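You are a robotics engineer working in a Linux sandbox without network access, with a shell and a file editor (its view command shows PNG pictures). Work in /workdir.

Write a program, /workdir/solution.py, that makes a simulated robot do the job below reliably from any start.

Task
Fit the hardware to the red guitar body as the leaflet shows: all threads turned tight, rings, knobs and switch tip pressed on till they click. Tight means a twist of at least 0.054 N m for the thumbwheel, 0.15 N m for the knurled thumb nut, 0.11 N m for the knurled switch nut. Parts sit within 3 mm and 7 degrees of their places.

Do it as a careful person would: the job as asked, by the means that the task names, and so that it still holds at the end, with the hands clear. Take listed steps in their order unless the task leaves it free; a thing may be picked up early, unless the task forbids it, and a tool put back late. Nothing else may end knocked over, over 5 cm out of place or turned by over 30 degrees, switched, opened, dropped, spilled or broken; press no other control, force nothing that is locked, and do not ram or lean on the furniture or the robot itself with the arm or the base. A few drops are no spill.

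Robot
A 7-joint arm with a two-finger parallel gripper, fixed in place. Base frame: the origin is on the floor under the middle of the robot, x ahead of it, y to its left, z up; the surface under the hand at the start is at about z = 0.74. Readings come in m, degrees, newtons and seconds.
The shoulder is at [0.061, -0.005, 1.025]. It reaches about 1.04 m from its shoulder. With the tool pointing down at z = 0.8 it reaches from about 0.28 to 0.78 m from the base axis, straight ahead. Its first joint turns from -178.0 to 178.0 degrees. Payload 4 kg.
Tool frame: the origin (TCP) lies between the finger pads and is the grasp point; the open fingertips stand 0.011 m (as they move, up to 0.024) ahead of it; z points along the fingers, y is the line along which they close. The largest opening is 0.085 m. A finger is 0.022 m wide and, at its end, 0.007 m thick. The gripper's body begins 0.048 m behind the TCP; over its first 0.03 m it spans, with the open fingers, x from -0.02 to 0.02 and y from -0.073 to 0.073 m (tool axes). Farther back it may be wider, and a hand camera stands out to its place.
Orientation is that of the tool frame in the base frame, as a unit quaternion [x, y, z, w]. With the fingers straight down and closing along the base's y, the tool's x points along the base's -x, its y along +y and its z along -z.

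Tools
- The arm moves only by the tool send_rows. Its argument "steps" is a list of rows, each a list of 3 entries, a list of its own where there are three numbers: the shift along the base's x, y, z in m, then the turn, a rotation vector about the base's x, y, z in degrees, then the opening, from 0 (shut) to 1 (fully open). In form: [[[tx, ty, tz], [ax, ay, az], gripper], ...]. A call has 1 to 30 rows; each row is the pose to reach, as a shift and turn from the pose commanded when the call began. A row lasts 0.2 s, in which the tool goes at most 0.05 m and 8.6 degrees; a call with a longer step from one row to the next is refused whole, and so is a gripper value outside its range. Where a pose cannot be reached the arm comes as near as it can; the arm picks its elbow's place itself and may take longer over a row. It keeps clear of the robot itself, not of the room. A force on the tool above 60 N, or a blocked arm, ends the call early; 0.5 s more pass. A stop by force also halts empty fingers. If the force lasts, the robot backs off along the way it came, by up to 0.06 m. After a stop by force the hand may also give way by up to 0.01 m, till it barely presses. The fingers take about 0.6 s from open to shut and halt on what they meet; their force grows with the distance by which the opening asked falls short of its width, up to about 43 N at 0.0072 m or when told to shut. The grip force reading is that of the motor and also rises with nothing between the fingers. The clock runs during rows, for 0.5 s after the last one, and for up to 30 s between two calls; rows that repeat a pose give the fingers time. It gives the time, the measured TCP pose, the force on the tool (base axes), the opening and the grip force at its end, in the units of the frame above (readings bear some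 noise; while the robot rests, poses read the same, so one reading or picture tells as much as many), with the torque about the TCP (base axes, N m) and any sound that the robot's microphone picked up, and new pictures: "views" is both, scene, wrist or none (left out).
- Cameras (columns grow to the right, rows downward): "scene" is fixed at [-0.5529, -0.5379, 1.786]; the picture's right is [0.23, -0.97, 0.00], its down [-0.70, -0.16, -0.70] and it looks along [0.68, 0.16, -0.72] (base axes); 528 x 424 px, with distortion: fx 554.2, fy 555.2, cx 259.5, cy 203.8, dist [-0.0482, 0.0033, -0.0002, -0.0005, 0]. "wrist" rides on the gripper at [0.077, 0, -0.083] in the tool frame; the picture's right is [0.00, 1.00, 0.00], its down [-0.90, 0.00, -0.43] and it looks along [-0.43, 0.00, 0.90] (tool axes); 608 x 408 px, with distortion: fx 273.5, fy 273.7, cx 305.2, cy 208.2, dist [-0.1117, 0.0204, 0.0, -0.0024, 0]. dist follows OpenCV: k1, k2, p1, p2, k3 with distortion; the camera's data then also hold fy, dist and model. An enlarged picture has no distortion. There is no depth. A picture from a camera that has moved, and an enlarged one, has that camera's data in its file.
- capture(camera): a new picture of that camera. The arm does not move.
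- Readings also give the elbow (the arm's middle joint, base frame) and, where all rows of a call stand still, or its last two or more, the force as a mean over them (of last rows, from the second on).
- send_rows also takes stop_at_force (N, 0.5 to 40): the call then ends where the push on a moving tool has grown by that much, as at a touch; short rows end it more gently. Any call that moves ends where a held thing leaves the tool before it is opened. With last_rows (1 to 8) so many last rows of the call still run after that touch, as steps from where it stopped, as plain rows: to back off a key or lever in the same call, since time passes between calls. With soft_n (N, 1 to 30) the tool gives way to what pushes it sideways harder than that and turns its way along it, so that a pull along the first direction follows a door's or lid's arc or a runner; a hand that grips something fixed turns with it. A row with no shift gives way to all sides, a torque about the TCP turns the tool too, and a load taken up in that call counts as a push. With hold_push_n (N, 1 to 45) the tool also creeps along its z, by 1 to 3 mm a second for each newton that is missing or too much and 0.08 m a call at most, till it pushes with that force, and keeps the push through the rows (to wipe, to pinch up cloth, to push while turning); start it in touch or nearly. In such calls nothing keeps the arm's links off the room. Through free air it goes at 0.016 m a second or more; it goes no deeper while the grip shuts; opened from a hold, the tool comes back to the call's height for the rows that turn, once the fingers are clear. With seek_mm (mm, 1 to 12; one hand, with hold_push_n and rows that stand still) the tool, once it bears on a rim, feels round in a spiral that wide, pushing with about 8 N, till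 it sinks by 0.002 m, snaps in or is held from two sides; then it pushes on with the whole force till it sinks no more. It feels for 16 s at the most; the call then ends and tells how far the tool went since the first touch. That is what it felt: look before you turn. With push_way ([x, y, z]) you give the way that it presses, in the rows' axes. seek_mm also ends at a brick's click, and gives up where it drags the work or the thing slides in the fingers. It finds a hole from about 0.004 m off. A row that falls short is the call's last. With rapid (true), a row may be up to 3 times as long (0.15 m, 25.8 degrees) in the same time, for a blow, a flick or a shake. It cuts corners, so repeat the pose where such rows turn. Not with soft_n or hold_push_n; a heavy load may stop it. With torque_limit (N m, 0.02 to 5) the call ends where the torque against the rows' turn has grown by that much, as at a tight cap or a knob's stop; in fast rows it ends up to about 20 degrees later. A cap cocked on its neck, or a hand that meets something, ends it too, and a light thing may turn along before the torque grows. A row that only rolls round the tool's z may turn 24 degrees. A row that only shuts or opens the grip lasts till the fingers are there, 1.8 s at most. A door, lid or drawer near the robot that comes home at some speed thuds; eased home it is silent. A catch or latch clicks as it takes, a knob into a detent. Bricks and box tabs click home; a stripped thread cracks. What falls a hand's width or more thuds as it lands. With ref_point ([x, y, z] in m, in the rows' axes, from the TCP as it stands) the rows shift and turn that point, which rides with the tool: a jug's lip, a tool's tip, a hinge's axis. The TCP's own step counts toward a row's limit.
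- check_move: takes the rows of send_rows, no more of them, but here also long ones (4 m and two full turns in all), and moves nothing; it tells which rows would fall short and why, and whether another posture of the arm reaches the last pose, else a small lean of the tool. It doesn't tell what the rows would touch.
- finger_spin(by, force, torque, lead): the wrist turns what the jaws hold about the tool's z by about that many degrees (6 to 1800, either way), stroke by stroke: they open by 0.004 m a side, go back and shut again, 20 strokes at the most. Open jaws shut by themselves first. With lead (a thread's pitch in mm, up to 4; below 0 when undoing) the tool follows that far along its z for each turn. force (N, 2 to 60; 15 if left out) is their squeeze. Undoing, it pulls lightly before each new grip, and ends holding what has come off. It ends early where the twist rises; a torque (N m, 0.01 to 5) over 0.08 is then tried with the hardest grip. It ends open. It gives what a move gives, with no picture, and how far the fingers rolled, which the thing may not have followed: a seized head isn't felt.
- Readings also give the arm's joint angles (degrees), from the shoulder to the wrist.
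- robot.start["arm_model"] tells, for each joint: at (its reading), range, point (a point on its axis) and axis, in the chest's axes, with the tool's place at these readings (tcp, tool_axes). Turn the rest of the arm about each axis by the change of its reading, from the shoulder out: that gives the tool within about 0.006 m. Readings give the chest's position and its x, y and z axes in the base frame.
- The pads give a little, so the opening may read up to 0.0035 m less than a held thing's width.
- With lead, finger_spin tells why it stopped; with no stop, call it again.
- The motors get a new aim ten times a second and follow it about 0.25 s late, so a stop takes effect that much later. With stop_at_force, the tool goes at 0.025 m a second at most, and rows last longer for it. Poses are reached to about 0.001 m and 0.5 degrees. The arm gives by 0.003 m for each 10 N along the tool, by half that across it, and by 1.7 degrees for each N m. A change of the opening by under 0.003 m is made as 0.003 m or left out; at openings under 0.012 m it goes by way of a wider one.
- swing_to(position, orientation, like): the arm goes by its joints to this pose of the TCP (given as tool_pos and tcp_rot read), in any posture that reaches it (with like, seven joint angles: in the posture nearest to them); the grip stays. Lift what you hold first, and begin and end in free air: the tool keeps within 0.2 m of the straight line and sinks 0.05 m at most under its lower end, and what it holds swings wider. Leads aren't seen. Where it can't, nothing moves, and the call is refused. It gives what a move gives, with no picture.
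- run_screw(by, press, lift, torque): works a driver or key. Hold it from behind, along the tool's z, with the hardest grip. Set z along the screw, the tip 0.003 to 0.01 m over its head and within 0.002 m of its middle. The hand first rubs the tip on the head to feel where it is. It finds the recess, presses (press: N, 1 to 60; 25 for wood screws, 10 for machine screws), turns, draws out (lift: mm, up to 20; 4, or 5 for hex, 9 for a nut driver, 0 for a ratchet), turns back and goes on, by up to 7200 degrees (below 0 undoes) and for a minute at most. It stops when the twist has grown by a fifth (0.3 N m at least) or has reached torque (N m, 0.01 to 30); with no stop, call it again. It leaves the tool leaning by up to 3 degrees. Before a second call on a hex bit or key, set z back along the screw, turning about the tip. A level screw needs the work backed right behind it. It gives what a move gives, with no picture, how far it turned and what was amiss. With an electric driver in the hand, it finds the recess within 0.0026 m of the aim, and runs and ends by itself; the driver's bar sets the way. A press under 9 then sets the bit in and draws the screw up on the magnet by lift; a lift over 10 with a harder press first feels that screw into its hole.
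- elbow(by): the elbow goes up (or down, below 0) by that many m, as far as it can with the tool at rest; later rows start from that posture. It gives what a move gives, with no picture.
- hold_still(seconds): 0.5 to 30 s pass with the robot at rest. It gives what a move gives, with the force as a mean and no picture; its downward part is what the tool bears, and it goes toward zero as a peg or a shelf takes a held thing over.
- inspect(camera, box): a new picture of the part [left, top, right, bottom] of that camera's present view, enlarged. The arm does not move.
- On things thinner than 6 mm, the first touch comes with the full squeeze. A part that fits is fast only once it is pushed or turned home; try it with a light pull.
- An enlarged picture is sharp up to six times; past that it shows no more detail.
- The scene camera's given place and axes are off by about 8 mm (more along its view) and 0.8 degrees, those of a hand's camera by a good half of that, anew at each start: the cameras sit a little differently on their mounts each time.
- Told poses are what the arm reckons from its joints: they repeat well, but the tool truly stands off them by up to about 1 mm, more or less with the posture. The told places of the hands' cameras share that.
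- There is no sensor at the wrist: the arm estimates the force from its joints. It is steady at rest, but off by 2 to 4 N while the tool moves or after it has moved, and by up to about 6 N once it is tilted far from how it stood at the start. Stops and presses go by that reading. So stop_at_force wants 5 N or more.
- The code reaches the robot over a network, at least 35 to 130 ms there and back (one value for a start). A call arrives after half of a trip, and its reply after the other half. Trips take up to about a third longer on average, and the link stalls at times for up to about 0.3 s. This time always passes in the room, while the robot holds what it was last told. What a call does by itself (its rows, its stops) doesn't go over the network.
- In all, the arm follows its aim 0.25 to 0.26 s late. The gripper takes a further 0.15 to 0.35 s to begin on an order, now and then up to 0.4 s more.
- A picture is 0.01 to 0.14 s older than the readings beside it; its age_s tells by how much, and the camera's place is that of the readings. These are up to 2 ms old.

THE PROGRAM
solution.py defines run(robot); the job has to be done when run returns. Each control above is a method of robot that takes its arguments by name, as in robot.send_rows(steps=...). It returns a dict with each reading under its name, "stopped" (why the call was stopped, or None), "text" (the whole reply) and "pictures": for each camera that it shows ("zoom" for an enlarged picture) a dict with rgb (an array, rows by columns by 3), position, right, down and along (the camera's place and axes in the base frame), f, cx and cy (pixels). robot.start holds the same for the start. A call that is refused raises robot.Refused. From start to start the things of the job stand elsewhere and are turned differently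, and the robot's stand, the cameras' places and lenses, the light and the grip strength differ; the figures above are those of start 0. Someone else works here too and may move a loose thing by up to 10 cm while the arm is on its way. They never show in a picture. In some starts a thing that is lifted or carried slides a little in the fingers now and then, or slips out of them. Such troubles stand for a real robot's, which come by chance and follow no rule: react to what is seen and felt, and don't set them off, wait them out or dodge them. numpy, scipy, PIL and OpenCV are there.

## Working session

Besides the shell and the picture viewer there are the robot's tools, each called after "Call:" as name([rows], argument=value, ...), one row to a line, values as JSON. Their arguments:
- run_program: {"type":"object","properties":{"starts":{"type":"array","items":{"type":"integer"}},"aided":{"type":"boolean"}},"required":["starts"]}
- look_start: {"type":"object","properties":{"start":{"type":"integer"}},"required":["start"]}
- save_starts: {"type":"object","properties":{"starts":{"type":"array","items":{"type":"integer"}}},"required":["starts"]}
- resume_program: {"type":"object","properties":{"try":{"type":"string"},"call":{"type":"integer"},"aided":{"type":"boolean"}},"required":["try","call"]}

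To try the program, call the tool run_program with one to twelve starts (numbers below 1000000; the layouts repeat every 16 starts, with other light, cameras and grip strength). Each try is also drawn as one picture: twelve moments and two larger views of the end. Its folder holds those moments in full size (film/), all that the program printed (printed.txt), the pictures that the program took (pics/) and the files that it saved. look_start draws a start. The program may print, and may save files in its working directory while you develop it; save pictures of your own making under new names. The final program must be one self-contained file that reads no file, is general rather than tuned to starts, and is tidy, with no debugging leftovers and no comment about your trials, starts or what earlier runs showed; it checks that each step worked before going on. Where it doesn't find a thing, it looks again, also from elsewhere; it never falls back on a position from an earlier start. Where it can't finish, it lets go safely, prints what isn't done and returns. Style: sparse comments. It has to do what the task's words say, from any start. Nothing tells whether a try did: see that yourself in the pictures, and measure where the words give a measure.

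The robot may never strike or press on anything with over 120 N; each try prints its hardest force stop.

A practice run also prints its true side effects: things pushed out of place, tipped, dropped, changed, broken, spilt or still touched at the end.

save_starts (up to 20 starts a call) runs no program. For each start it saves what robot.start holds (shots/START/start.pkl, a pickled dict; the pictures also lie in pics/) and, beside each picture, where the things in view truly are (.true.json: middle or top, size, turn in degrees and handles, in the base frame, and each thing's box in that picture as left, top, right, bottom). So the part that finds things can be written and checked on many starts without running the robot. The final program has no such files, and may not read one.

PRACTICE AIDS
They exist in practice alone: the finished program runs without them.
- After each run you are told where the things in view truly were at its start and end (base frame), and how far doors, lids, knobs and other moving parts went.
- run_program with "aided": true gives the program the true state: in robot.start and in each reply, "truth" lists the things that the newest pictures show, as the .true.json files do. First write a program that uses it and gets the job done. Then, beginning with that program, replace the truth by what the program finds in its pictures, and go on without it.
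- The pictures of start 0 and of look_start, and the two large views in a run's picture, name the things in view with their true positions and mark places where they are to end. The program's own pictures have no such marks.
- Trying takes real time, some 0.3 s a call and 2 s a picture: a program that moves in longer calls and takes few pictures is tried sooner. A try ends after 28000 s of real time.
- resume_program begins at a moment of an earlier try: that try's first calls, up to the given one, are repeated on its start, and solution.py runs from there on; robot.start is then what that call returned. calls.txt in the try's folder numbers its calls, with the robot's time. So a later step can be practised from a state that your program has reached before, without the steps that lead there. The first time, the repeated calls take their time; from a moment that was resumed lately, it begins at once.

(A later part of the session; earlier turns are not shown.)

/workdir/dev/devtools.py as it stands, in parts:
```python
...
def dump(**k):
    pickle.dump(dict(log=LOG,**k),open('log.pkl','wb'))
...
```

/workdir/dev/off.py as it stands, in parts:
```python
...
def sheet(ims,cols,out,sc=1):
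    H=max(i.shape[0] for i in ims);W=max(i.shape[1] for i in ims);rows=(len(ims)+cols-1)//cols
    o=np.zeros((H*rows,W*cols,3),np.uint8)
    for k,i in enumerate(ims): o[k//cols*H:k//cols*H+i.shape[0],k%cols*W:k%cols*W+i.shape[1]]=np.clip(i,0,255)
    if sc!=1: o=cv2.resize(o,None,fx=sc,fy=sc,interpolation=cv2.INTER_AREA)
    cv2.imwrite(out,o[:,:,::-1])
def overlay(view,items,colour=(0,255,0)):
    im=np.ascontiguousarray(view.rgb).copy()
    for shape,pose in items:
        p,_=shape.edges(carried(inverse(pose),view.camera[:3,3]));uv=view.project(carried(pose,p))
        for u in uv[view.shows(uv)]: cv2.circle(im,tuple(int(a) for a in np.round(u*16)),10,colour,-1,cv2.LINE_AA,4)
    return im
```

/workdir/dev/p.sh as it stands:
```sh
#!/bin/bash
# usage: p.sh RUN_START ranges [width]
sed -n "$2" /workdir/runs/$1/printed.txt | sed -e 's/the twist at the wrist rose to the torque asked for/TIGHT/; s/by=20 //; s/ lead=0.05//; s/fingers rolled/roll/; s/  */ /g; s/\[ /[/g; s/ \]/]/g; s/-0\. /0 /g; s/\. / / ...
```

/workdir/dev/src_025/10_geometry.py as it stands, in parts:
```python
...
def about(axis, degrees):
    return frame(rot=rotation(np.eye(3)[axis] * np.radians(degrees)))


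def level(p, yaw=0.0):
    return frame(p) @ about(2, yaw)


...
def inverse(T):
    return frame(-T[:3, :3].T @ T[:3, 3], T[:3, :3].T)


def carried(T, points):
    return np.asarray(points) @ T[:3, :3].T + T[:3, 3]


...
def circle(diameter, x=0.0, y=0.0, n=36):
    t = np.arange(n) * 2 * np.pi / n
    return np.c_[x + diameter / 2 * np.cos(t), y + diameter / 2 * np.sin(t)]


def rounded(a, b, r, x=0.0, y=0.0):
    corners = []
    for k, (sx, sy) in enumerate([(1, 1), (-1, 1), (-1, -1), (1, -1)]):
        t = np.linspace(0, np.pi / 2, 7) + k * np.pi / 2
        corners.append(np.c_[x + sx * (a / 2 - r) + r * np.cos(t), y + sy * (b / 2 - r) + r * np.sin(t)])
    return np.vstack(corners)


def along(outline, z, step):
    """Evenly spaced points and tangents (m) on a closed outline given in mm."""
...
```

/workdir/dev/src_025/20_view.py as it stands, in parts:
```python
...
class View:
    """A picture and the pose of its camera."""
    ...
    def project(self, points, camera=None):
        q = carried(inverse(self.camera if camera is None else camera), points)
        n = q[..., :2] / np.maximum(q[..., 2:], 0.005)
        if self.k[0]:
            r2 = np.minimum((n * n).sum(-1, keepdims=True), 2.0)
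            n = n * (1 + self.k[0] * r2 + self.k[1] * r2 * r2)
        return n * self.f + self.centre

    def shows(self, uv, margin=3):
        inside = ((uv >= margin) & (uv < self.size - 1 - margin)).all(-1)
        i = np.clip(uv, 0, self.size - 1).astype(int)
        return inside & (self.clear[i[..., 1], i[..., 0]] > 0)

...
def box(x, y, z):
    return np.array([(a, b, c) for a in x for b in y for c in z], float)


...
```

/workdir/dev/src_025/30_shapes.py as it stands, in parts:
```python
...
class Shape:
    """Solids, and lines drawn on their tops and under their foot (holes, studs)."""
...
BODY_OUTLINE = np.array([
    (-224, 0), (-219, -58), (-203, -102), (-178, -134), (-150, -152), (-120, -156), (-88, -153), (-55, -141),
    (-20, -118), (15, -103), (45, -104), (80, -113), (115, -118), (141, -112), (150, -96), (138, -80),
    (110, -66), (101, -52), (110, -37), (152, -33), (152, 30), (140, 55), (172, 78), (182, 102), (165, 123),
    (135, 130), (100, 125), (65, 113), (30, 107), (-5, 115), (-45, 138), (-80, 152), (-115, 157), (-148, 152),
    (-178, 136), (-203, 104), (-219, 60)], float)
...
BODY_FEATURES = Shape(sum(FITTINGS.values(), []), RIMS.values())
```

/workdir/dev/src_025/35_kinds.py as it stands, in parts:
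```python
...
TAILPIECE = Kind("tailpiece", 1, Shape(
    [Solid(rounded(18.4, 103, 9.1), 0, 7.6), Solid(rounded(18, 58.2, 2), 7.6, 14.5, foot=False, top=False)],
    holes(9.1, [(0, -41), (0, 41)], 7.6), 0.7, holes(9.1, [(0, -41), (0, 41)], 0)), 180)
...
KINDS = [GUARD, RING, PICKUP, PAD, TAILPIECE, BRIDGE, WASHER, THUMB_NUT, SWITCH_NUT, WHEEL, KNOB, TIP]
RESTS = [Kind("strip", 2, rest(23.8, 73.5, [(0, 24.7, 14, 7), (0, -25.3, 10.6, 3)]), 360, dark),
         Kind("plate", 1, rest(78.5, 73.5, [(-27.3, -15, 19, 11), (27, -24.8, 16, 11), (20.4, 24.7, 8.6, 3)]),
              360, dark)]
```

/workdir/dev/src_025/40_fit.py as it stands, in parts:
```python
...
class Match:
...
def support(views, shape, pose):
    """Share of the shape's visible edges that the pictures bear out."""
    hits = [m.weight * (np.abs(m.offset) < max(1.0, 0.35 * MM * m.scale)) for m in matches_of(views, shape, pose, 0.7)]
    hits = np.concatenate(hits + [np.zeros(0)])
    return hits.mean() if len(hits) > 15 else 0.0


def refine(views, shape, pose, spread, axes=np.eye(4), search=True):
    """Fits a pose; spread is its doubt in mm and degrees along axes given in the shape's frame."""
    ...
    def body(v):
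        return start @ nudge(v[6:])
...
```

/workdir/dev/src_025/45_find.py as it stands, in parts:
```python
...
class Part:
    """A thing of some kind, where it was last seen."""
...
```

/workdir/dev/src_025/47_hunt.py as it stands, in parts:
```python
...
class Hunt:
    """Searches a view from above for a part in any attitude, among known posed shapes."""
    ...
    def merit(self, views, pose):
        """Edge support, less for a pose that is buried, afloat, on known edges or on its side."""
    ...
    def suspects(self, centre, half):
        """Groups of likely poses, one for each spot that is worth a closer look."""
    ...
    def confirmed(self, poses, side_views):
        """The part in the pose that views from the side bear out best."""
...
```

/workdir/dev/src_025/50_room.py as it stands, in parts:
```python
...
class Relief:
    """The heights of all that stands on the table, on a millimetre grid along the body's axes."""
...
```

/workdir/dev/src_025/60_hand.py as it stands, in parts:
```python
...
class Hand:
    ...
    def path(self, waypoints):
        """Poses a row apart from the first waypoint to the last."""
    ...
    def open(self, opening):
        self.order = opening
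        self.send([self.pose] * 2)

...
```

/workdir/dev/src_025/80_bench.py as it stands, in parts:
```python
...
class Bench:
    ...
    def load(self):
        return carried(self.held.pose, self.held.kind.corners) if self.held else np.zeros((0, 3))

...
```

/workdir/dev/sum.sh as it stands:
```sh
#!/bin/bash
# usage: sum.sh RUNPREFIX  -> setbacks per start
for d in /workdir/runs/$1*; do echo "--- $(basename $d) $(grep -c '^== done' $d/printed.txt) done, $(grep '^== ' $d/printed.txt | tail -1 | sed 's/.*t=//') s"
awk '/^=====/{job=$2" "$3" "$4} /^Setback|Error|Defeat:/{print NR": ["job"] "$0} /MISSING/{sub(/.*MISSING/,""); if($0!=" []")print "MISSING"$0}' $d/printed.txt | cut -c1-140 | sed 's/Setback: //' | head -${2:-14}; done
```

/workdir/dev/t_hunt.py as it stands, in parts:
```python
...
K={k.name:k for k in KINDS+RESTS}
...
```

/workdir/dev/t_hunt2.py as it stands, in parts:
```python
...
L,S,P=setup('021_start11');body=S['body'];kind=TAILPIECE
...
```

View /workdir/runs/026_start18/film.png

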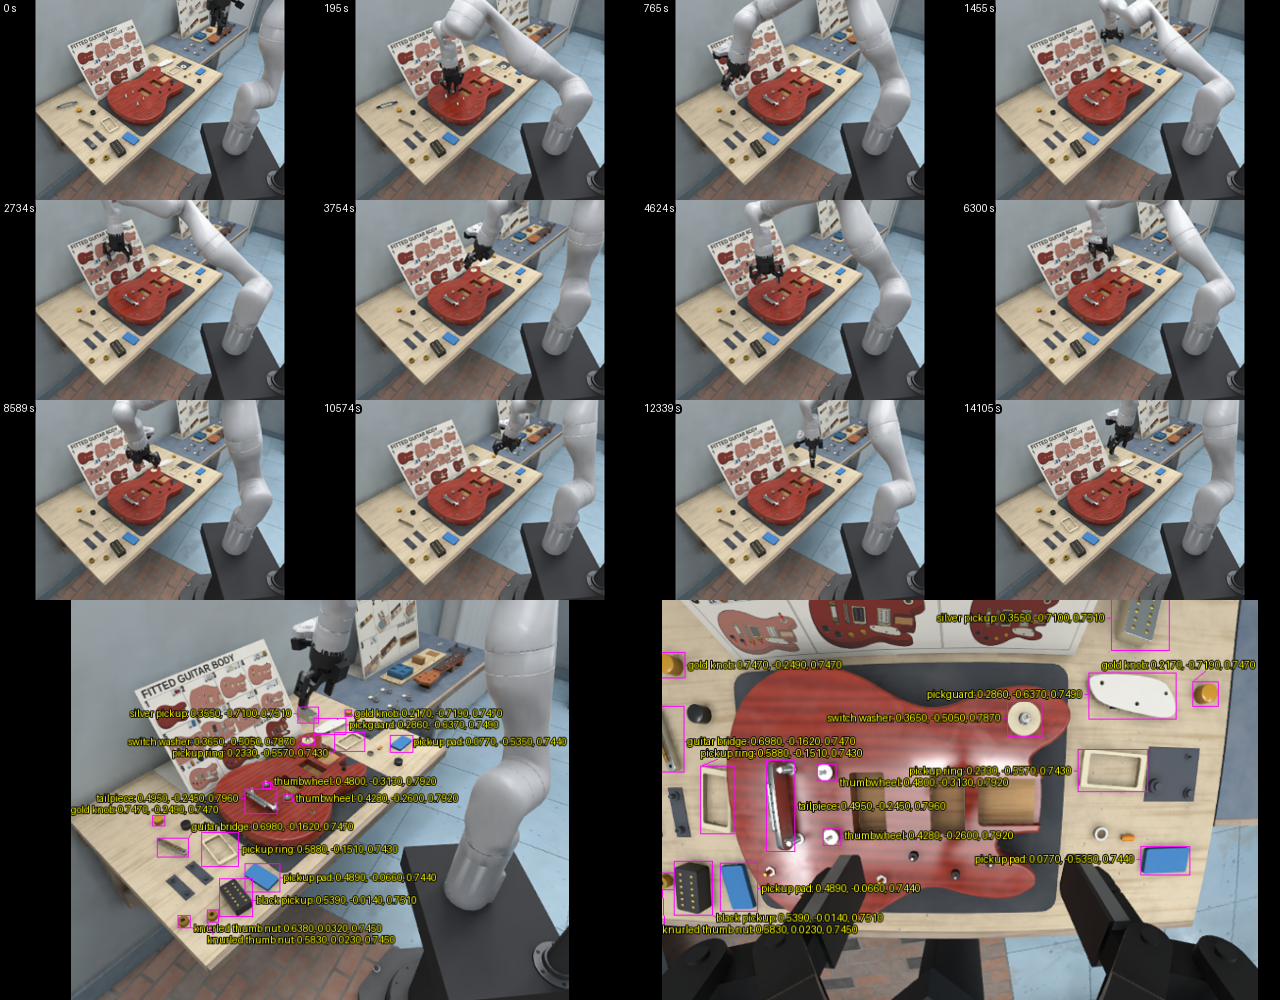

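```bash
cd /workdir; ls runs/026_start18/pics | sed -n '1,400p' | awk -F_ '$1>=205 && $1<=240' | tr '\n' ' '; cat dev/tile.py; free -g; nproc
```

```text
import sys,cv2,numpy as np,glob,os
# usage: tile.py out cols scale files...
out,cols,sc=sys.argv[1],int(sys.argv[2]),float(sys.argv[3]); fs=sys.argv[4:]
ims=[]
for f in fs:
    i=cv2.imread(f); i=cv2.resize(i,None,fx=sc,fy=sc,interpolation=cv2.INTER_AREA if sc<1 else cv2.INTER_CUBIC)
    cv2.putText(i,os.path.basename(f)[:-4],(3,14),0,0.45,(255,0,255),1); ims.append(i)
H=max(i.shape[0] for i in ims);W=max(i.shape[1] for i in ims)
rows=(len(ims)+cols-1)//cols
o=np.zeros((H*rows,W*cols,3),np.uint8)
for k,i in enumerate(ims): o[k//cols*H:k//cols*H+i.shape[0],k%cols*W:k%cols*W+i.shape[1]]=i
cv2.imwrite(out,o)
               total        used        free      shared  buff/cache   available
Mem:               3           0           3           0           0           3
Swap:              0           0           0
2
```

```bash
cd /workdir; ls runs/026_start18/pics | head -8; ls runs/026_start18/pics | wc -l; sed -n '200,222p' runs/026_start18/calls.txt | cut -c1-160; cat dev/show.py; cat dev/off.py
```

```text
000_scene.json
000_scene.png
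000_wrist.json
000_wrist.png
003_zoom.json
003_zoom.png
005_zoom.json
005_zoom.png
3848
200 465.5 s inspect
201 467.2 s send_rows
202 468.8 s send_rows
203 470.2 s send_rows
204 471.5 s send_rows
205 472.9 s send_rows
206 473.1 s check_move
207 476.4 s send_rows
208 476.6 s inspect
209 476.7 s inspect
210 477.6 s check_move
211 479.3 s send_rows
212 479.4 s inspect
213 489.1 s check_move
214 492.8 s send_rows
215 492.9 s inspect
216 493.1 s check_move
217 498.1 s send_rows
218 498.2 s inspect
219 500.4 s check_move
220 504.1 s send_rows
221 504.3 s inspect
222 515.4 s check_move
# usage: show.py cols scale run:call ...   -> v/a.png
exec(open('/workdir/dev/off.py').read())
cols,sc=int(sys.argv[1]),float(sys.argv[2]);ims=[];C={}
for a in sys.argv[3:]:
    r,cs=a.split(':');d=glob.glob(f'/workdir/runs/{r}')[0]
    if d not in C: C[d]={e['call']:e for e in loadrun(d)['log']}
    for c in cs.split(','):
        c=int(c) if c!='last' else max(C[d]);k=min(C[d],key=lambda x:abs(x-c));im=np.ascontiguousarray(C[d][k]['pic']['rgb']).copy()
        cv2.putText(im,f'{r} {k}',(4,16),0,.55,(0,255,0),2);ims.append(im)
sheet(ims,cols,'/workdir/v/a.png',sc)
import glob,pickle,time,sys,os
exec(''.join(open(f).read() for f in sorted(glob.glob('/workdir/src/*.py'))))
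np.set_printoptions(precision=2,suppress=True,linewidth=170)
def loadrun(d):
    D=pickle.load(open(d+'/log.pkl','rb'))
    for e in D['log']:
        if 'jpg' in e['pic']: e['pic']['rgb']=cv2.imdecode(np.frombuffer(e['pic']['jpg'],np.uint8),1)
        e['view']=View(e['pic'],e['camera'],e['tool'],e['opening'])
    return D
def survey_dir(s): return sorted(d for n in('008','009','010') for d in glob.glob(f'/workdir/runs/{n}_start{s}'))[-1]
def sheet(ims,cols,out,sc=1):
    H=max(i.shape[0] for i in ims);W=max(i.shape[1] for i in ims);rows=(len(ims)+cols-1)//cols
    o=np.zeros((H*rows,W*cols,3),np.uint8)
    for k,i in enumerate(ims): o[k//cols*H:k//cols*H+i.shape[0],k%cols*W:k%cols*W+i.shape[1]]=np.clip(i,0,255)
    if sc!=1: o=cv2.resize(o,None,fx=sc,fy=sc,interpolation=cv2.INTER_AREA)
    cv2.imwrite(out,o[:,:,::-1])
def overlay(view,items,colour=(0,255,0)):
    im=np.ascontiguousarray(view.rgb).copy()
    for shape,pose in items:
        p,_=shape.edges(carried(inverse(pose),view.camera[:3,3]));uv=view.project(carried(pose,p))
        for u in uv[view.shows(uv)]: cv2.circle(im,tuple(int(a) for a in np.round(u*16)),10,colour,-1,cv2.LINE_AA,4)
    return im
```

```bash
cd /workdir; python3 - <<'E'
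import re
s=open('dev/off.py').read()
old=s[s.index('def loadrun'):s.index('def survey_dir')]
new='''class Lazy(dict):
    def __missing__(e,k):
        if k!='view': raise KeyError(k)
        p=dict(e['pic'])
        if 'jpg' in p: p['rgb']=cv2.imdecode(np.frombuffer(p['jpg'],np.uint8),1)
        return View(p,e['camera'],e['tool'],e['opening'])
def loadrun(d):
    D=pickle.load(open(d+'/log.pkl','rb'));D['log']=[Lazy(e) for e in D['log']]
    return D
'''
open('dev/off.py','w').write(s.replace(old,new))
s=open('dev/show.py').read()
open('dev/show.py','w').write(s.replace("C[d][k]['pic']['rgb']","C[d][k]['view'].rgb"))
E
timeout 120 python3 dev/show.py 3 0.8 026_start18:199,200,208,212,215,218
```

```text
(no output)
```

View /workdir/v/a.png

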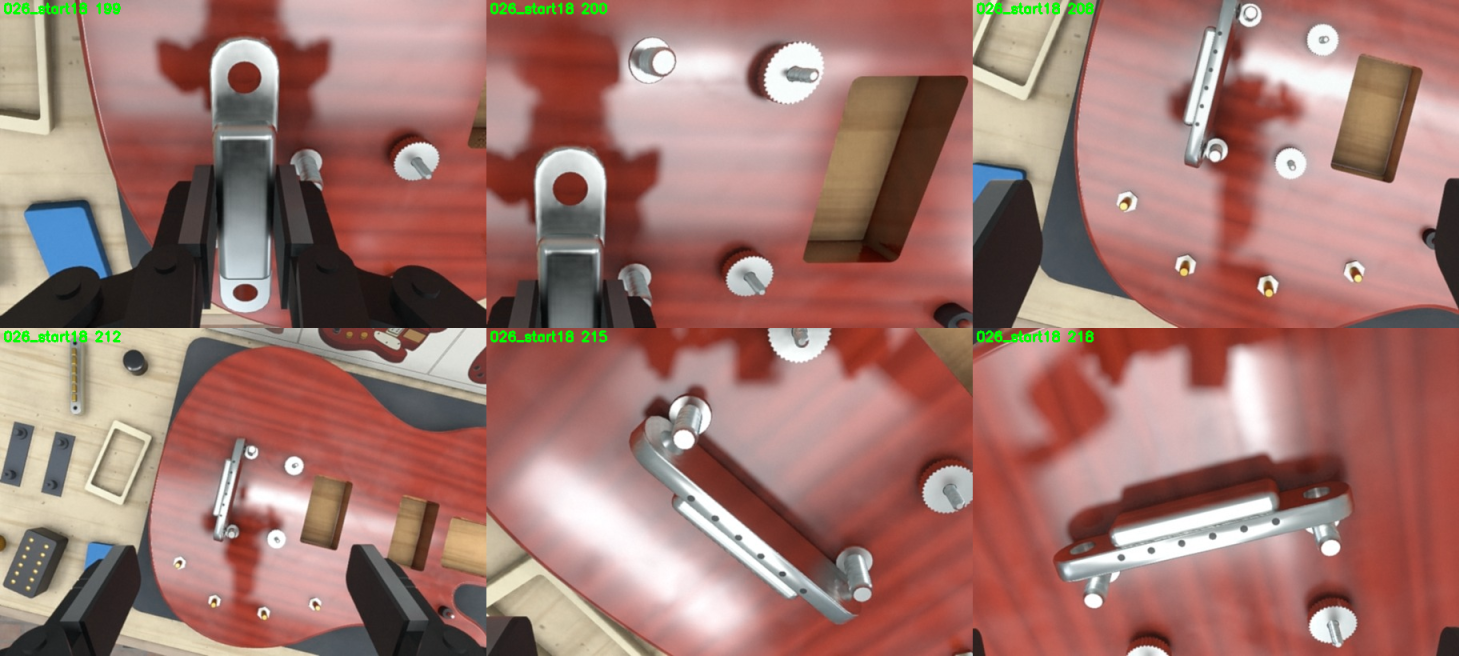

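```bash
cd /workdir; cat dev/t_hunt2.py | head -50; cat > dev/t_h18.py <<'E'
exec(open('/workdir/dev/off.py').read())
def bench_state(d,c):
    S=pickle.load(open(f'/workdir/runs/{d}/state_{c}.pkl','rb'));K={k.name:k for k in KINDS+RESTS}
    P={g:[Part(K[a[0]],a[1]) for a in S['parts'][g]] for g in('loose','fitted')}
    return S,P['loose'],P['fitted']
def rel(b,P):
    Q=inverse(b)@P;return f"{Q[:3,3]*1e3} z{Q[:3,2]} y{Q[:3,1]}"
if __name__=='__main__':
  D=loadrun('/workdir/runs/026_start18');L={e['call']:e for e in D['log']}
  pickle.dump({c:dict(L[c]) for c in L if c<660},open('/workdir/v/l18.pkl','wb'))
  S,loose,fitted=bench_state('026_start18',174);body=S['body'];kind=TAILPIECE
  loose=[p for p in loose if p.kind is not kind]
  relief=Relief(body,S['leaflet'],fitted,loose)
  known=[(p.kind.shape,p.pose) for p in loose+fitted]+[(BODY_FEATURES,body)]
  ims=[]
  for a,b,c in((212,215,218),):
    V=[L[k]['view'] for k in(a,b,c)]
    h=Hunt(V[0],kind,relief,known);spot=carried(body,[-.1336,0,0])
    t=time.time();poses=next(h.suspects(spot,.065));print(time.time()-t)
    for p in poses[:8]: print(rel(body,p),round(h.merit(V[:1],p),2),[round(support([v],kind.shape,p),2) for v in V])
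    part=h.confirmed(poses,V[1:]);print(rel(body,part.pose),part.score,[round(support([v],kind.shape,part.pose),2) for v in V])
    ims+=[overlay(v,[(kind.shape,part.pose)]) for v in V]
    T=body@level([-.1455,0,0],0)@about(2,180)@kind.postures[1];
    for s in(0,180):
      T=body@level([-.1475,0,0],s)@kind.postures[1]
      T=refine(V,kind.shape,T,(2,2,2,3,3,3),kind.middle);print('hand',rel(body,T),h.merit(V,T),[round(support([v],kind.shape,T),2) for v in V])
      ims+=[overlay(v,[(kind.shape,T)]) for v in V]
  sheet(ims,3,'/workdir/v/a.png',.85)
E
timeout 300 python3 dev/t_h18.py
```

```text
exec(open('/workdir/dev/t_hunt.py').read().split('ims=[]')[0])
L,S,P=setup('021_start11');body=S['body'];kind=TAILPIECE
c=carried(body,[-.28,.08,-.046]);half=.06
parts=[p for p in P['loose']+P['fitted'] if p.kind is not kind]
print([(p.kind.name,carried(inverse(body),p.middle)*1e3) for p in parts if p.kind is THUMB_NUT])
rel=Relief(body,S['leaflet'],parts);known=[(p.kind.shape,p.pose) for p in parts]+[(Shape(sum(FITTINGS.values(),[]),RIMS.values()),body)]
views=[L[x] for x in (172,174,175,177)]
ground = rel.heights(grid(*(a + np.linspace(-half, half, 25) for a in c[:2])), 0)
heights = ground.min() + 0.003, np.percentile(ground, 97) + 0.012 + kind.radius / 3
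print(heights)
t=time.time()
g=distinct(kind,glimpses(views[0],kind,c,half,heights,known),40);print(time.time()-t)
for p in g[:12]:
    q=inverse(body)@p;print(carried(q,UP*kind.height/2)*1e3,q[:3,2],q[:3,1],support(views[:1],kind.shape,p))
sheet([overlay(views[0],[(kind.shape,p)]) for p in g[:4]],2,'/workdir/v/a.png',.8)
G=list(glimpses(views[0],kind,c,half,heights,known))
print(len(G))
for i,p in enumerate(G):
    q=inverse(body)@p;m=carried(q,UP*kind.height/2)*1e3
    if np.hypot(m[0]+292,m[1]-83)<6 and q[2,2]>.8: print(i,m,q[:3,2],support(views[:1],kind.shape,p));
    if i>1500:break
9.96057653427124
[-143.03    2.18    8.7 ] z[-1.   -0.    0.03] y[ 0.01 -0.98  0.22] 0.91 [np.float64(0.97), np.float64(0.23), np.float64(0.23)]
[-150.97   -2.16    8.74] z[ 1.    0.01 -0.07] y[0.01 0.95 0.32] 0.91 [np.float64(0.96), np.float64(0.21), np.float64(0.17)]
[-150.98    2.39    9.41] z[ 1.    0.   -0.07] y[-0.02  0.98 -0.21] 0.9 [np.float64(0.95), np.float64(0.32), np.float64(0.24)]
[-143.13   -2.98    5.57] z[-1.   -0.    0.03] y[-0.   -0.98 -0.19] 0.9 [np.float64(0.95), np.float64(0.25), np.float64(0.19)]
[-143.53    3.62   -3.52] z[-1.   -0.    0.03] y[ 0.   -1.    0.02] 0.88 [np.float64(0.93), np.float64(0.26), np.float64(0.27)]
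[-150.65    8.62   10.46] z[ 1.    0.   -0.04] y[-0.02  0.81 -0.58] 0.87 [np.float64(0.96), np.float64(0.24), np.float64(0.17)]
[-144.14   -2.32   -4.02] z[-1.   -0.01  0.08] y[-0.   -0.99 -0.13] 0.85 [np.float64(0.95), np.float64(0.26), np.float64(0.19)]
[-143.32   -5.93    3.26] z[-1.    0.    0.03] y[-0.02 -0.87 -0.49] 0.83 [np.float64(0.95), np.float64(0.26), np.float64(0.25)]
[-150.83    3.06    9.43] z[ 1.    0.   -0.09] y[-0.01  1.   -0.06] 0.4661255041684607 [np.float64(0.86), np.float64(0.39), np.float64(0.28)]
hand [-148.93    0.74    9.71] z[1.   0.01 0.1 ] y[-0.01  1.   -0.  ] 0.5032071349997291 [np.float64(0.59), np.float64(0.59), np.float64(0.51)]
hand [-142.86   -1.56   11.16] z[-1. -0.  0.] y[ 0.   -1.    0.01] 0.49318534388934004 [np.float64(0.93), np.float64(0.2), np.float64(0.5)]
```

View /workdir/v/a.png

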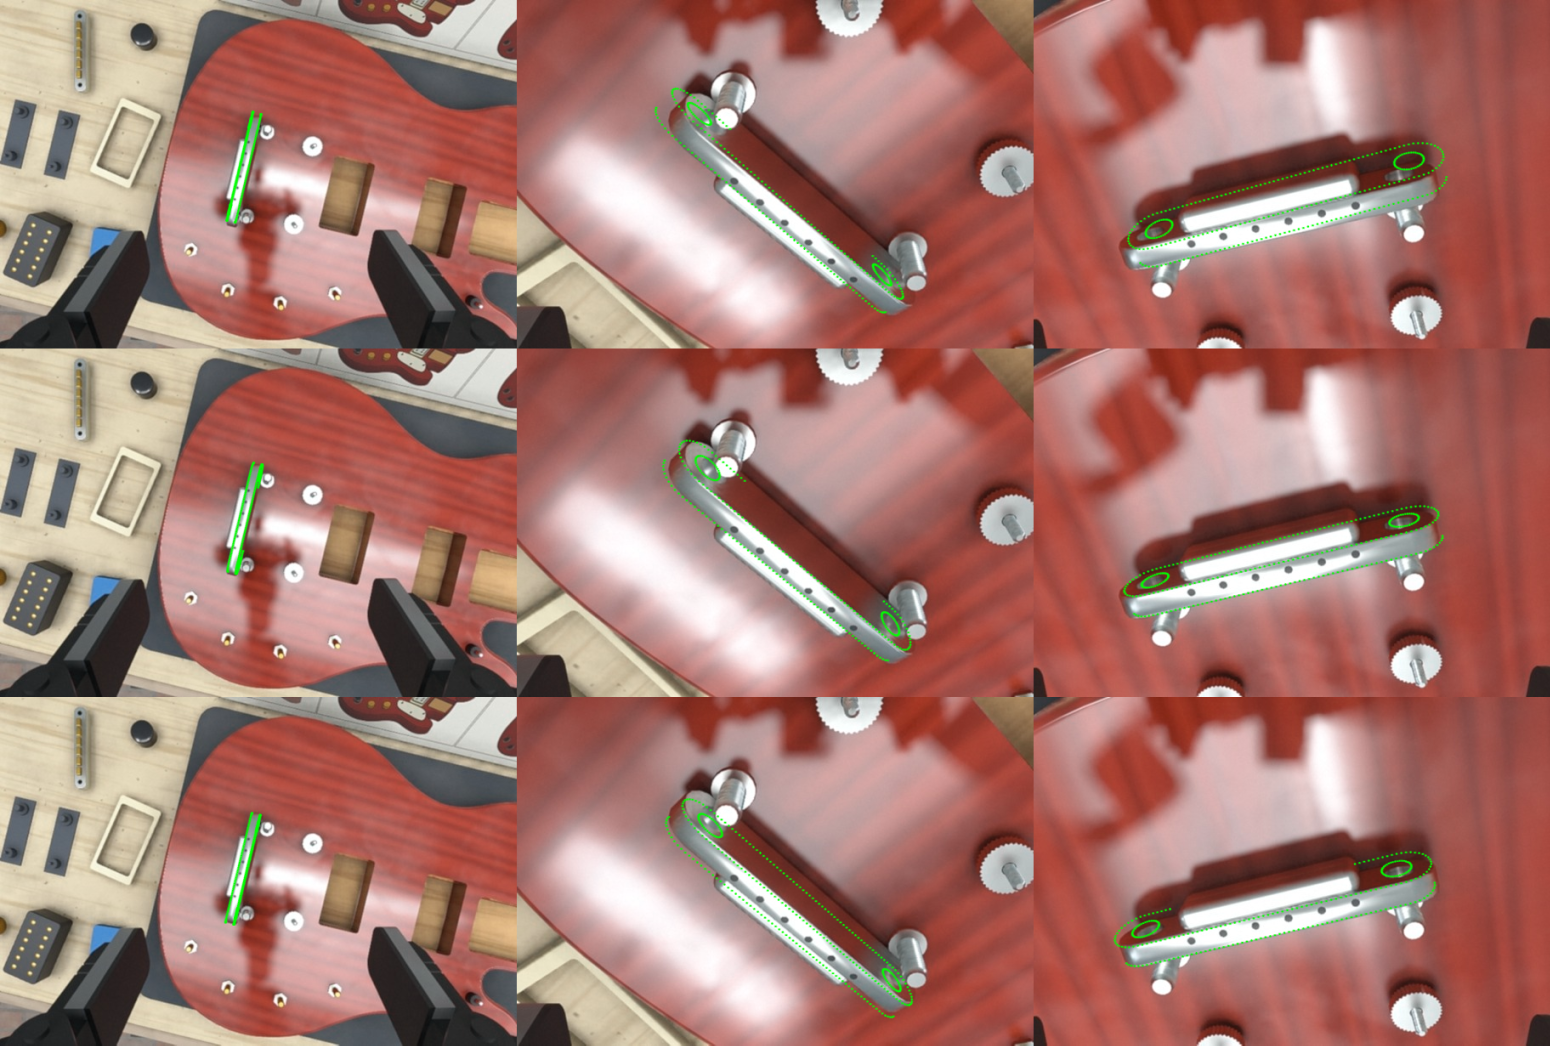

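```bash
cd /workdir; dev/sum.sh 026_start23 20; grep -n '^=====' runs/026_start23/printed.txt; grep -h 'tighten' runs/025_*/printed.txt runs/026_start{17,21,24,25,32}/printed.txt | awk '{printf "%s%s", $5, (NR%5?" ":" | ")}'; ls shots | head -3; ls shots/1001 shots/1001/pics; python3 -c "
import json;d=json.load(open('/workdir/shots/1001/pics/000_wrist.true.json'));print(str(d)[:900])"
```

```text
--- 026_start23 4 done, 459 s
94: [switch nut (129,] the arm was held up on its way (out of reach).
98: [switch nut (129,] the arm was held up on its way (out of reach).
102: [switch nut (129,] the arm was held up on its way (out of reach).
106: [switch nut (129,] the arm was held up on its way (out of reach).
110: [switch nut (129,] the arm was held up on its way (out of reach).
113: [switch nut (129,] the arm was held up on its way (out of reach).
117: [switch nut (129,] the arm was held up on its way (out of reach).
121: [switch nut (129,] the arm was held up on its way (out of reach).
125: [switch nut (129,] the arm was held up on its way (out of reach).
129: [switch nut (129,] the arm was held up on its way (out of reach).
133: [switch nut (129,] the arm was held up on its way (out of reach).
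137: [switch nut (129,] the arm was held up on its way (out of reach).
141: [switch nut (129,] the arm was held up on its way (out of reach).
145: [switch nut (129,] the arm was held up on its way (out of reach).
152: [switch nut (129,] <run_path>.Defeat: too many setbacks in a row
6:===== thumbwheel (-89, 37)
26:===== thumbwheel (-89, -37)
46:===== switch washer (129, 92)
60:===== tailpiece (-133, 0)
81:===== switch nut (129, 92)
41 27 37 94 110 | 27 27 37 96 89 | 27 46 37 111 111 | 27 27 42 104 94 | 27 27 42 129 101 | 26 27 37 103 89 | 32 32 44 89 94 | 27 27 37 118 101 | 27 27 49 101 94 | 27 34 37 99 96 | 27 34 42 115 108 | 0
1
10
shots/1001:
pics
start.pkl

shots/1001/pics:
000_scene.json
000_scene.png
000_scene.true.json
000_wrist.json
000_wrist.png
000_wrist.true.json
{'time_s': 0.0, 'things': [{'name': 'pickup pad', 'centre': [0.08, -0.46, 0.744], 'size': [0.038, 0.07, 0.008], 'yaw': -138.0, 'tilt': 0, 'foot_top_z': [0.74, 0.748], 'box': [238, 150, 281, 193]}, {'name': 'silver pickup', 'centre': [0.005, -0.504, 0.751], 'size': [0.038, 0.07, 0.022], 'yaw': 101.0, 'tilt': 0, 'foot_top_z': [0.74, 0.762], 'box': [207, 102, 246, 153]}, {'name': 'pickup pad', 'centre': [0.448, -0.064, 0.744], 'size': [0.038, 0.07, 0.008], 'yaw': -134.0, 'tilt': 0, 'foot_top_z': [0.74, 0.748], 'box': [425, 323, 435, 335]}, {'name': 'black pickup', 'centre': [0.529, -0.042, 0.751], 'size': [0.038, 0.07, 0.022], 'yaw': -55.0, 'tilt': 0, 'foot_top_z': [0.74, 0.762], 'box': [428, 336, 447, 361]}, {'name': 'guitar bridge', 'centre': [0.723, -0.249, 0.747], 'size': [0.013, 0.088, 0.014], 'yaw': -46.0, 'tilt': 0, 'foot_top_z': [0.74, 0.753], 'box': [342, 384, 365, 401]}, {'name': 
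```

```bash
cd /workdir; dev/p.sh 026_start23 '46,98p' 190
```

```text
===== switch washer (129, 92)
 [142] watch [320.9 15.1 8.4] rot[0 0.1 -6.8] sup 0.99
 [145] watch [320.9 15.3 8] rot[0 0.1 -31.9] sup 0.99
 [145] hindrance None
 [148] watch [320.9 15 8.3] rot[0 0.1 -20.5] sup 0.99
 [149] approach switch washer final=True risk=0.0 cost=0.5 tilt=10 width=36 open=47 held=[-2.2 0 20]
 #151 stop8 p[320.1 13.5 -17.6] F[0.7 -0.3 0.1] w46.7 j7=15 
 [153] grasp w=35.9 g=34
 [155] check_hold shift [0 0.2 0] rot [0 0 -0.1] sup [0.88, 0.87, 0.87] w=35.9
 [156] sight_body [-0.6 -0.8] sup 0.83 0.83
 #160 stop7 p[127.8 90.3 24.9] F[0.7 -0.7 -0.9] w35.9 j7=12 
 [160] insert foot [0.3 -0.1 4.4] rot[0.1 0.1 0.3]
 [163] sits True [0.3 -0.7 -0] rot[0.1 0.4 -0.1] sup 0.87
== done at call 163 t=393
===== tailpiece (-133, 0)
 [163] hindrance None
 [167] watch [-298.5 257.7 0.6] rot[0.1 0.1 -112.6] sup 0.93
 [170] watch [-298.4 257.8 0.4] rot[-0.1 0.1 67.4] sup 0.95
 [171] approach tailpiece final=False risk=1.0 cost=10.6 tilt=46 width=58 open=66 held=[-17.2 0 24.7]
 #173 stop8 p[-300.4 252.9 -15.8] F[2.5 -2.7 0.2] w66.7 j7=80 
 [175] grasp w=58.1 g=42
 #178 stop7 p[-109.7 104.5 30.6] F[-3.1 -2.6 4.5] w58.1 j7=60 
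 [181] set_aside [-105 103 0] rot[0 0 -15]
 [181] hindrance None
 [184] watch [-103.9 102.4 46.5] rot[0.1 0 -15.3] sup 0.88
 [185] approach tailpiece final=True risk=0.0 cost=0.1 tilt=0 width=18 open=29 held=[0 0 25.8]
 #187 stop8 p[-104.2 102.2 25.7] F[1.7 -0.9 -0.6] w30.0 j7=151 
 #188 stop8 p[-104.2 102.2 26.8] F[1 -0.5 -1.2] w30.0 j7=151 
 [190] grasp w=18.9 g=35
 [192] check_hold shift [0 0.2 0] rot [0 0 0] sup [0.92, 0.92, 0.92] w=18.9
 [193] sight_body [-0.9 0.5] sup 0.91 0.91
 #197 stop7 p[-134 1.1 28.8] F[0 -2.3 2.4] w18.9 j7=154 
 [197] insert foot [-0.1 -0.7 0.5] rot[0 0.1 0.1]
 [200] sits True [-0.1 -1 0.7] rot[-0.5 0.4 0.2] sup 0.69
== done at call 200 t=459
===== switch nut (129, 92)
 [200] hindrance None
 [203] watch [218.3 -42.2 0] rot[0 0 33.6] sup 0.94
 [204] approach switch nut final=True risk=0.0 cost=0.0 tilt=0 width=19 open=30 held=[0 0 24.8]
 #206 stop8 p[218.4 -41.7 -21.9] F[0.2 0 -1.1] w30.0 j7=158 
 #207 stop8 p[217.8 -42.5 -20.9] F[1.2 -1.9 -0.5] w30.0 j7=157 
 [209] grasp w=18.4 g=31
 [211] check_hold shift [0.2 0.2 -0] rot [0 0 0.3] sup [0.93, 0.92, 0.93] w=18.4
 [212] sight_body [-0.1 -0.3] sup 0.73 0.73
 #216 stop7 p[128.1 90.9 33.2] F[0.2 -1.2 0.6] w18.4 j7=165 row 23: touch 
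 [216] insert foot [0 0.4 6] rot[0 -0.2 -0]
 #219 send p[129 90.8 55] F[-0.7 -0.3 0.1] w25.7 j7=175 {'out of reach, approached as far as the arm can': 'row 5 (row 5: joint 7 at its end (1 is at the shoulder); short by 0.003 m and 8.0 
 [219] tighten FAILED sup [0.73, 0.73]
Setback: the arm was held up on its way (out of reach).
 #221 send p[129.1 89.8 66.2] F[-0.3 -1 -0.5] w33.5 j7=176 {'out of reach, approached as far as the arm can': 'row 2 (row 2: joint 7 at its end (1 is at the shoulder); short by 0.009 m and 0
 #223 send p[129.6 89.3 64.8] F[1.5 -1.1 1.4] w25.7 j7=175 {'out of reach, approached as far as the arm can': 'row 2 (row 2: joint 7 at its end (1 is at the shoulder); short by 0.006 m and 4
 [223] tighten FAILED sup [0.73, 0.73]
Setback: the arm was held up on its way (out of reach).
```

```bash
cd /workdir; cat dev/sub.py; cat > dev/t_out.py <<'E'
exec(open('/workdir/dev/off.py').read())
D=loadrun(glob.glob('/workdir/runs/025_start20')[0]);L=D['log']
S=pickle.load(open(sorted(glob.glob('/workdir/runs/025_start20/state_*.pkl'),key=os.path.getmtime)[0],'rb'));body=S['body']
sh=Shape([],[(BODY_OUTLINE,0)],3)
sheet([overlay(e['view'],[(sh,body)]) for e in L[-2:]],2,'/workdir/v/a.png',1.3)
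E
timeout 100 python3 dev/t_out.py
```

```text
def sub(p,*pairs):
    s=open('/workdir/'+p).read()
    for a,b in pairs:
        assert a in s,(p,a);s=s.replace(a,b)
    open('/workdir/'+p,'w').write(s)
def between(p,a,b,new):
    s=open('/workdir/'+p).read();i=s.index(a);j=s.index(b,i) if b else len(s)
    open('/workdir/'+p,'w').write(s[:i]+new+s[j:])
```

View /workdir/v/a.png

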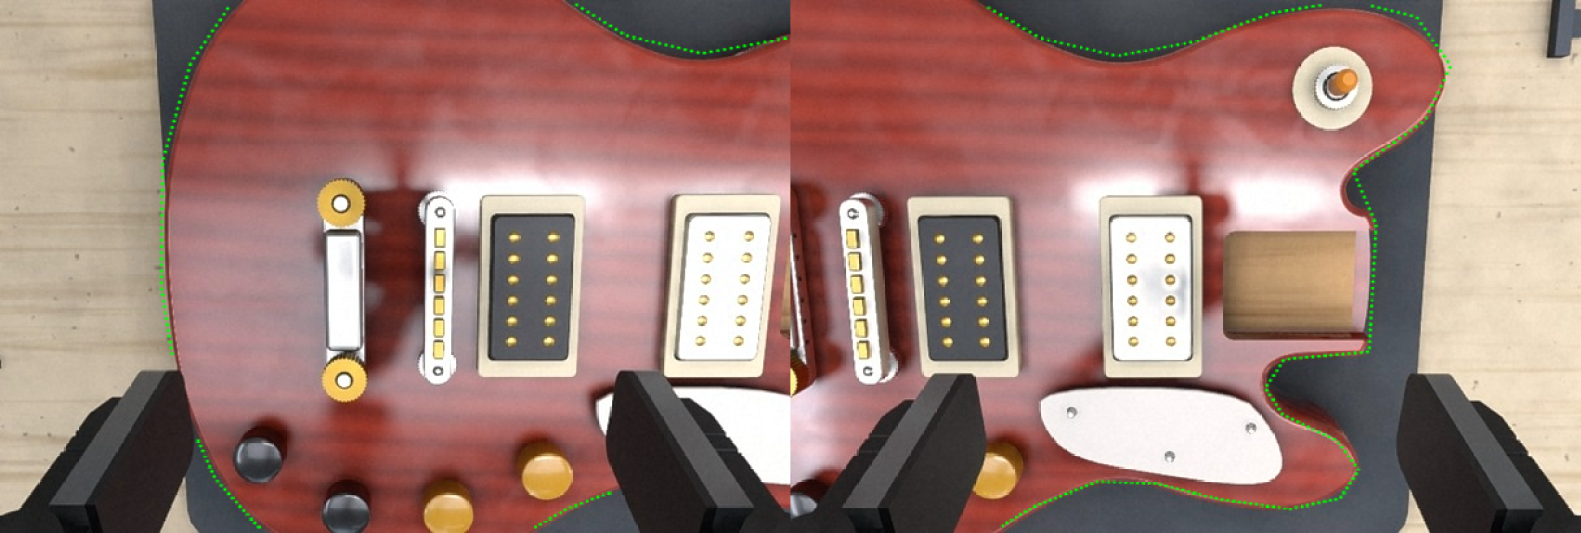

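```bash
cd /workdir; cat > dev/t_out.py <<'E'
exec(open('/workdir/dev/off.py').read())
D=loadrun(glob.glob('/workdir/runs/025_start20')[0]);L=D['log']
S=pickle.load(open(sorted(glob.glob('/workdir/runs/025_start20/state_*.pkl'),key=lambda f:int(f.split('_')[-1][:-4]))[0],'rb'));body=S['body']
P=rounded(80,53,4,122,0)
c=[]
for e in L:
    v=e['view'];uv=v.project(carried(body,box([.075,.155],[-.033,.033],[0])))
    if v.shows(uv).all(): c.append((np.ptp(uv,axis=0).max(),e['call'],carried(inverse(body),v.camera[:3,3])*1e3,e))
c.sort(key=lambda a:-a[0]);ims=[]
for a in c[:6]:
    print(a[:3]);v=a[3]['view']
    im=np.ascontiguousarray(v.rgb).copy()
    for z,col in((0,(0,255,0)),(-16,(0,0,255))):
        for u in v.project(carried(body,along(P,z,4)[0])): cv2.circle(im,tuple(int(a) for a in np.round(u*16)),10,col,-1,cv2.LINE_AA,4)
    m=v.project(carried(body,[.118,0,0])).astype(int);r=int(a[0]*.75)
    im=cv2.copyMakeBorder(im,300,300,300,300,0)[m[1]+300-r:m[1]+300+r,m[0]+300-r:m[0]+300+r];ims.append(cv2.resize(im,(420,420),interpolation=cv2.INTER_CUBIC))
sheet(ims,3,'/workdir/v/a.png')
E
timeout 200 python3 dev/t_out.py
```

```text
(np.float64(129.97798017743435), 892, array([ 64.71,  53.67, 294.56]))
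```

View /workdir/v/a.png

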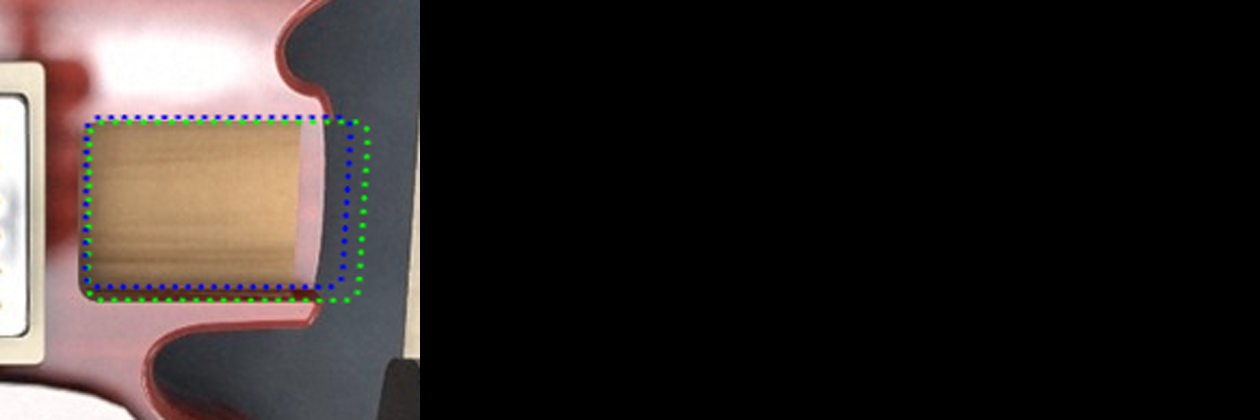

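```bash
cd /workdir; sed -i "s#025_start20#026_start18#g; s/rounded(80,53,4,122,0)/rounded(80,54,4,120,0)/; s/c.sort(key=lambda a:-a\[0\])/c=[a for a in c if np.hypot(a[2][0]-110,a[2][1])>.4*a[2][2] and a[2][0]>60];c.sort(key=lambda a:-a[0]);c=c[::5]/; s/c.append((np.ptp(uv,axis=0).max(),e\['call'\]/c.append((np.ptp(uv,axis=0).max(),e['call']/" dev/t_out.py; timeout 250 python3 dev/t_out.py
```

```text
(np.float64(266.1203930792301), 4734, array([191.28,  65.81, 179.27]))
(np.float64(227.63694244747325), 374, array([277.49,  41.3 , 212.29]))
(np.float64(223.87022093107112), 805, array([277.64,  40.26, 211.61]))
(np.float64(112.805990003168), 2127, array([111.8 , 119.7 , 280.06]))
(np.float64(112.07944167166556), 5274, array([111.59, 119.93, 279.7 ]))
(np.float64(111.85827015842926), 4793, array([111.7 , 120.38, 278.12]))
```

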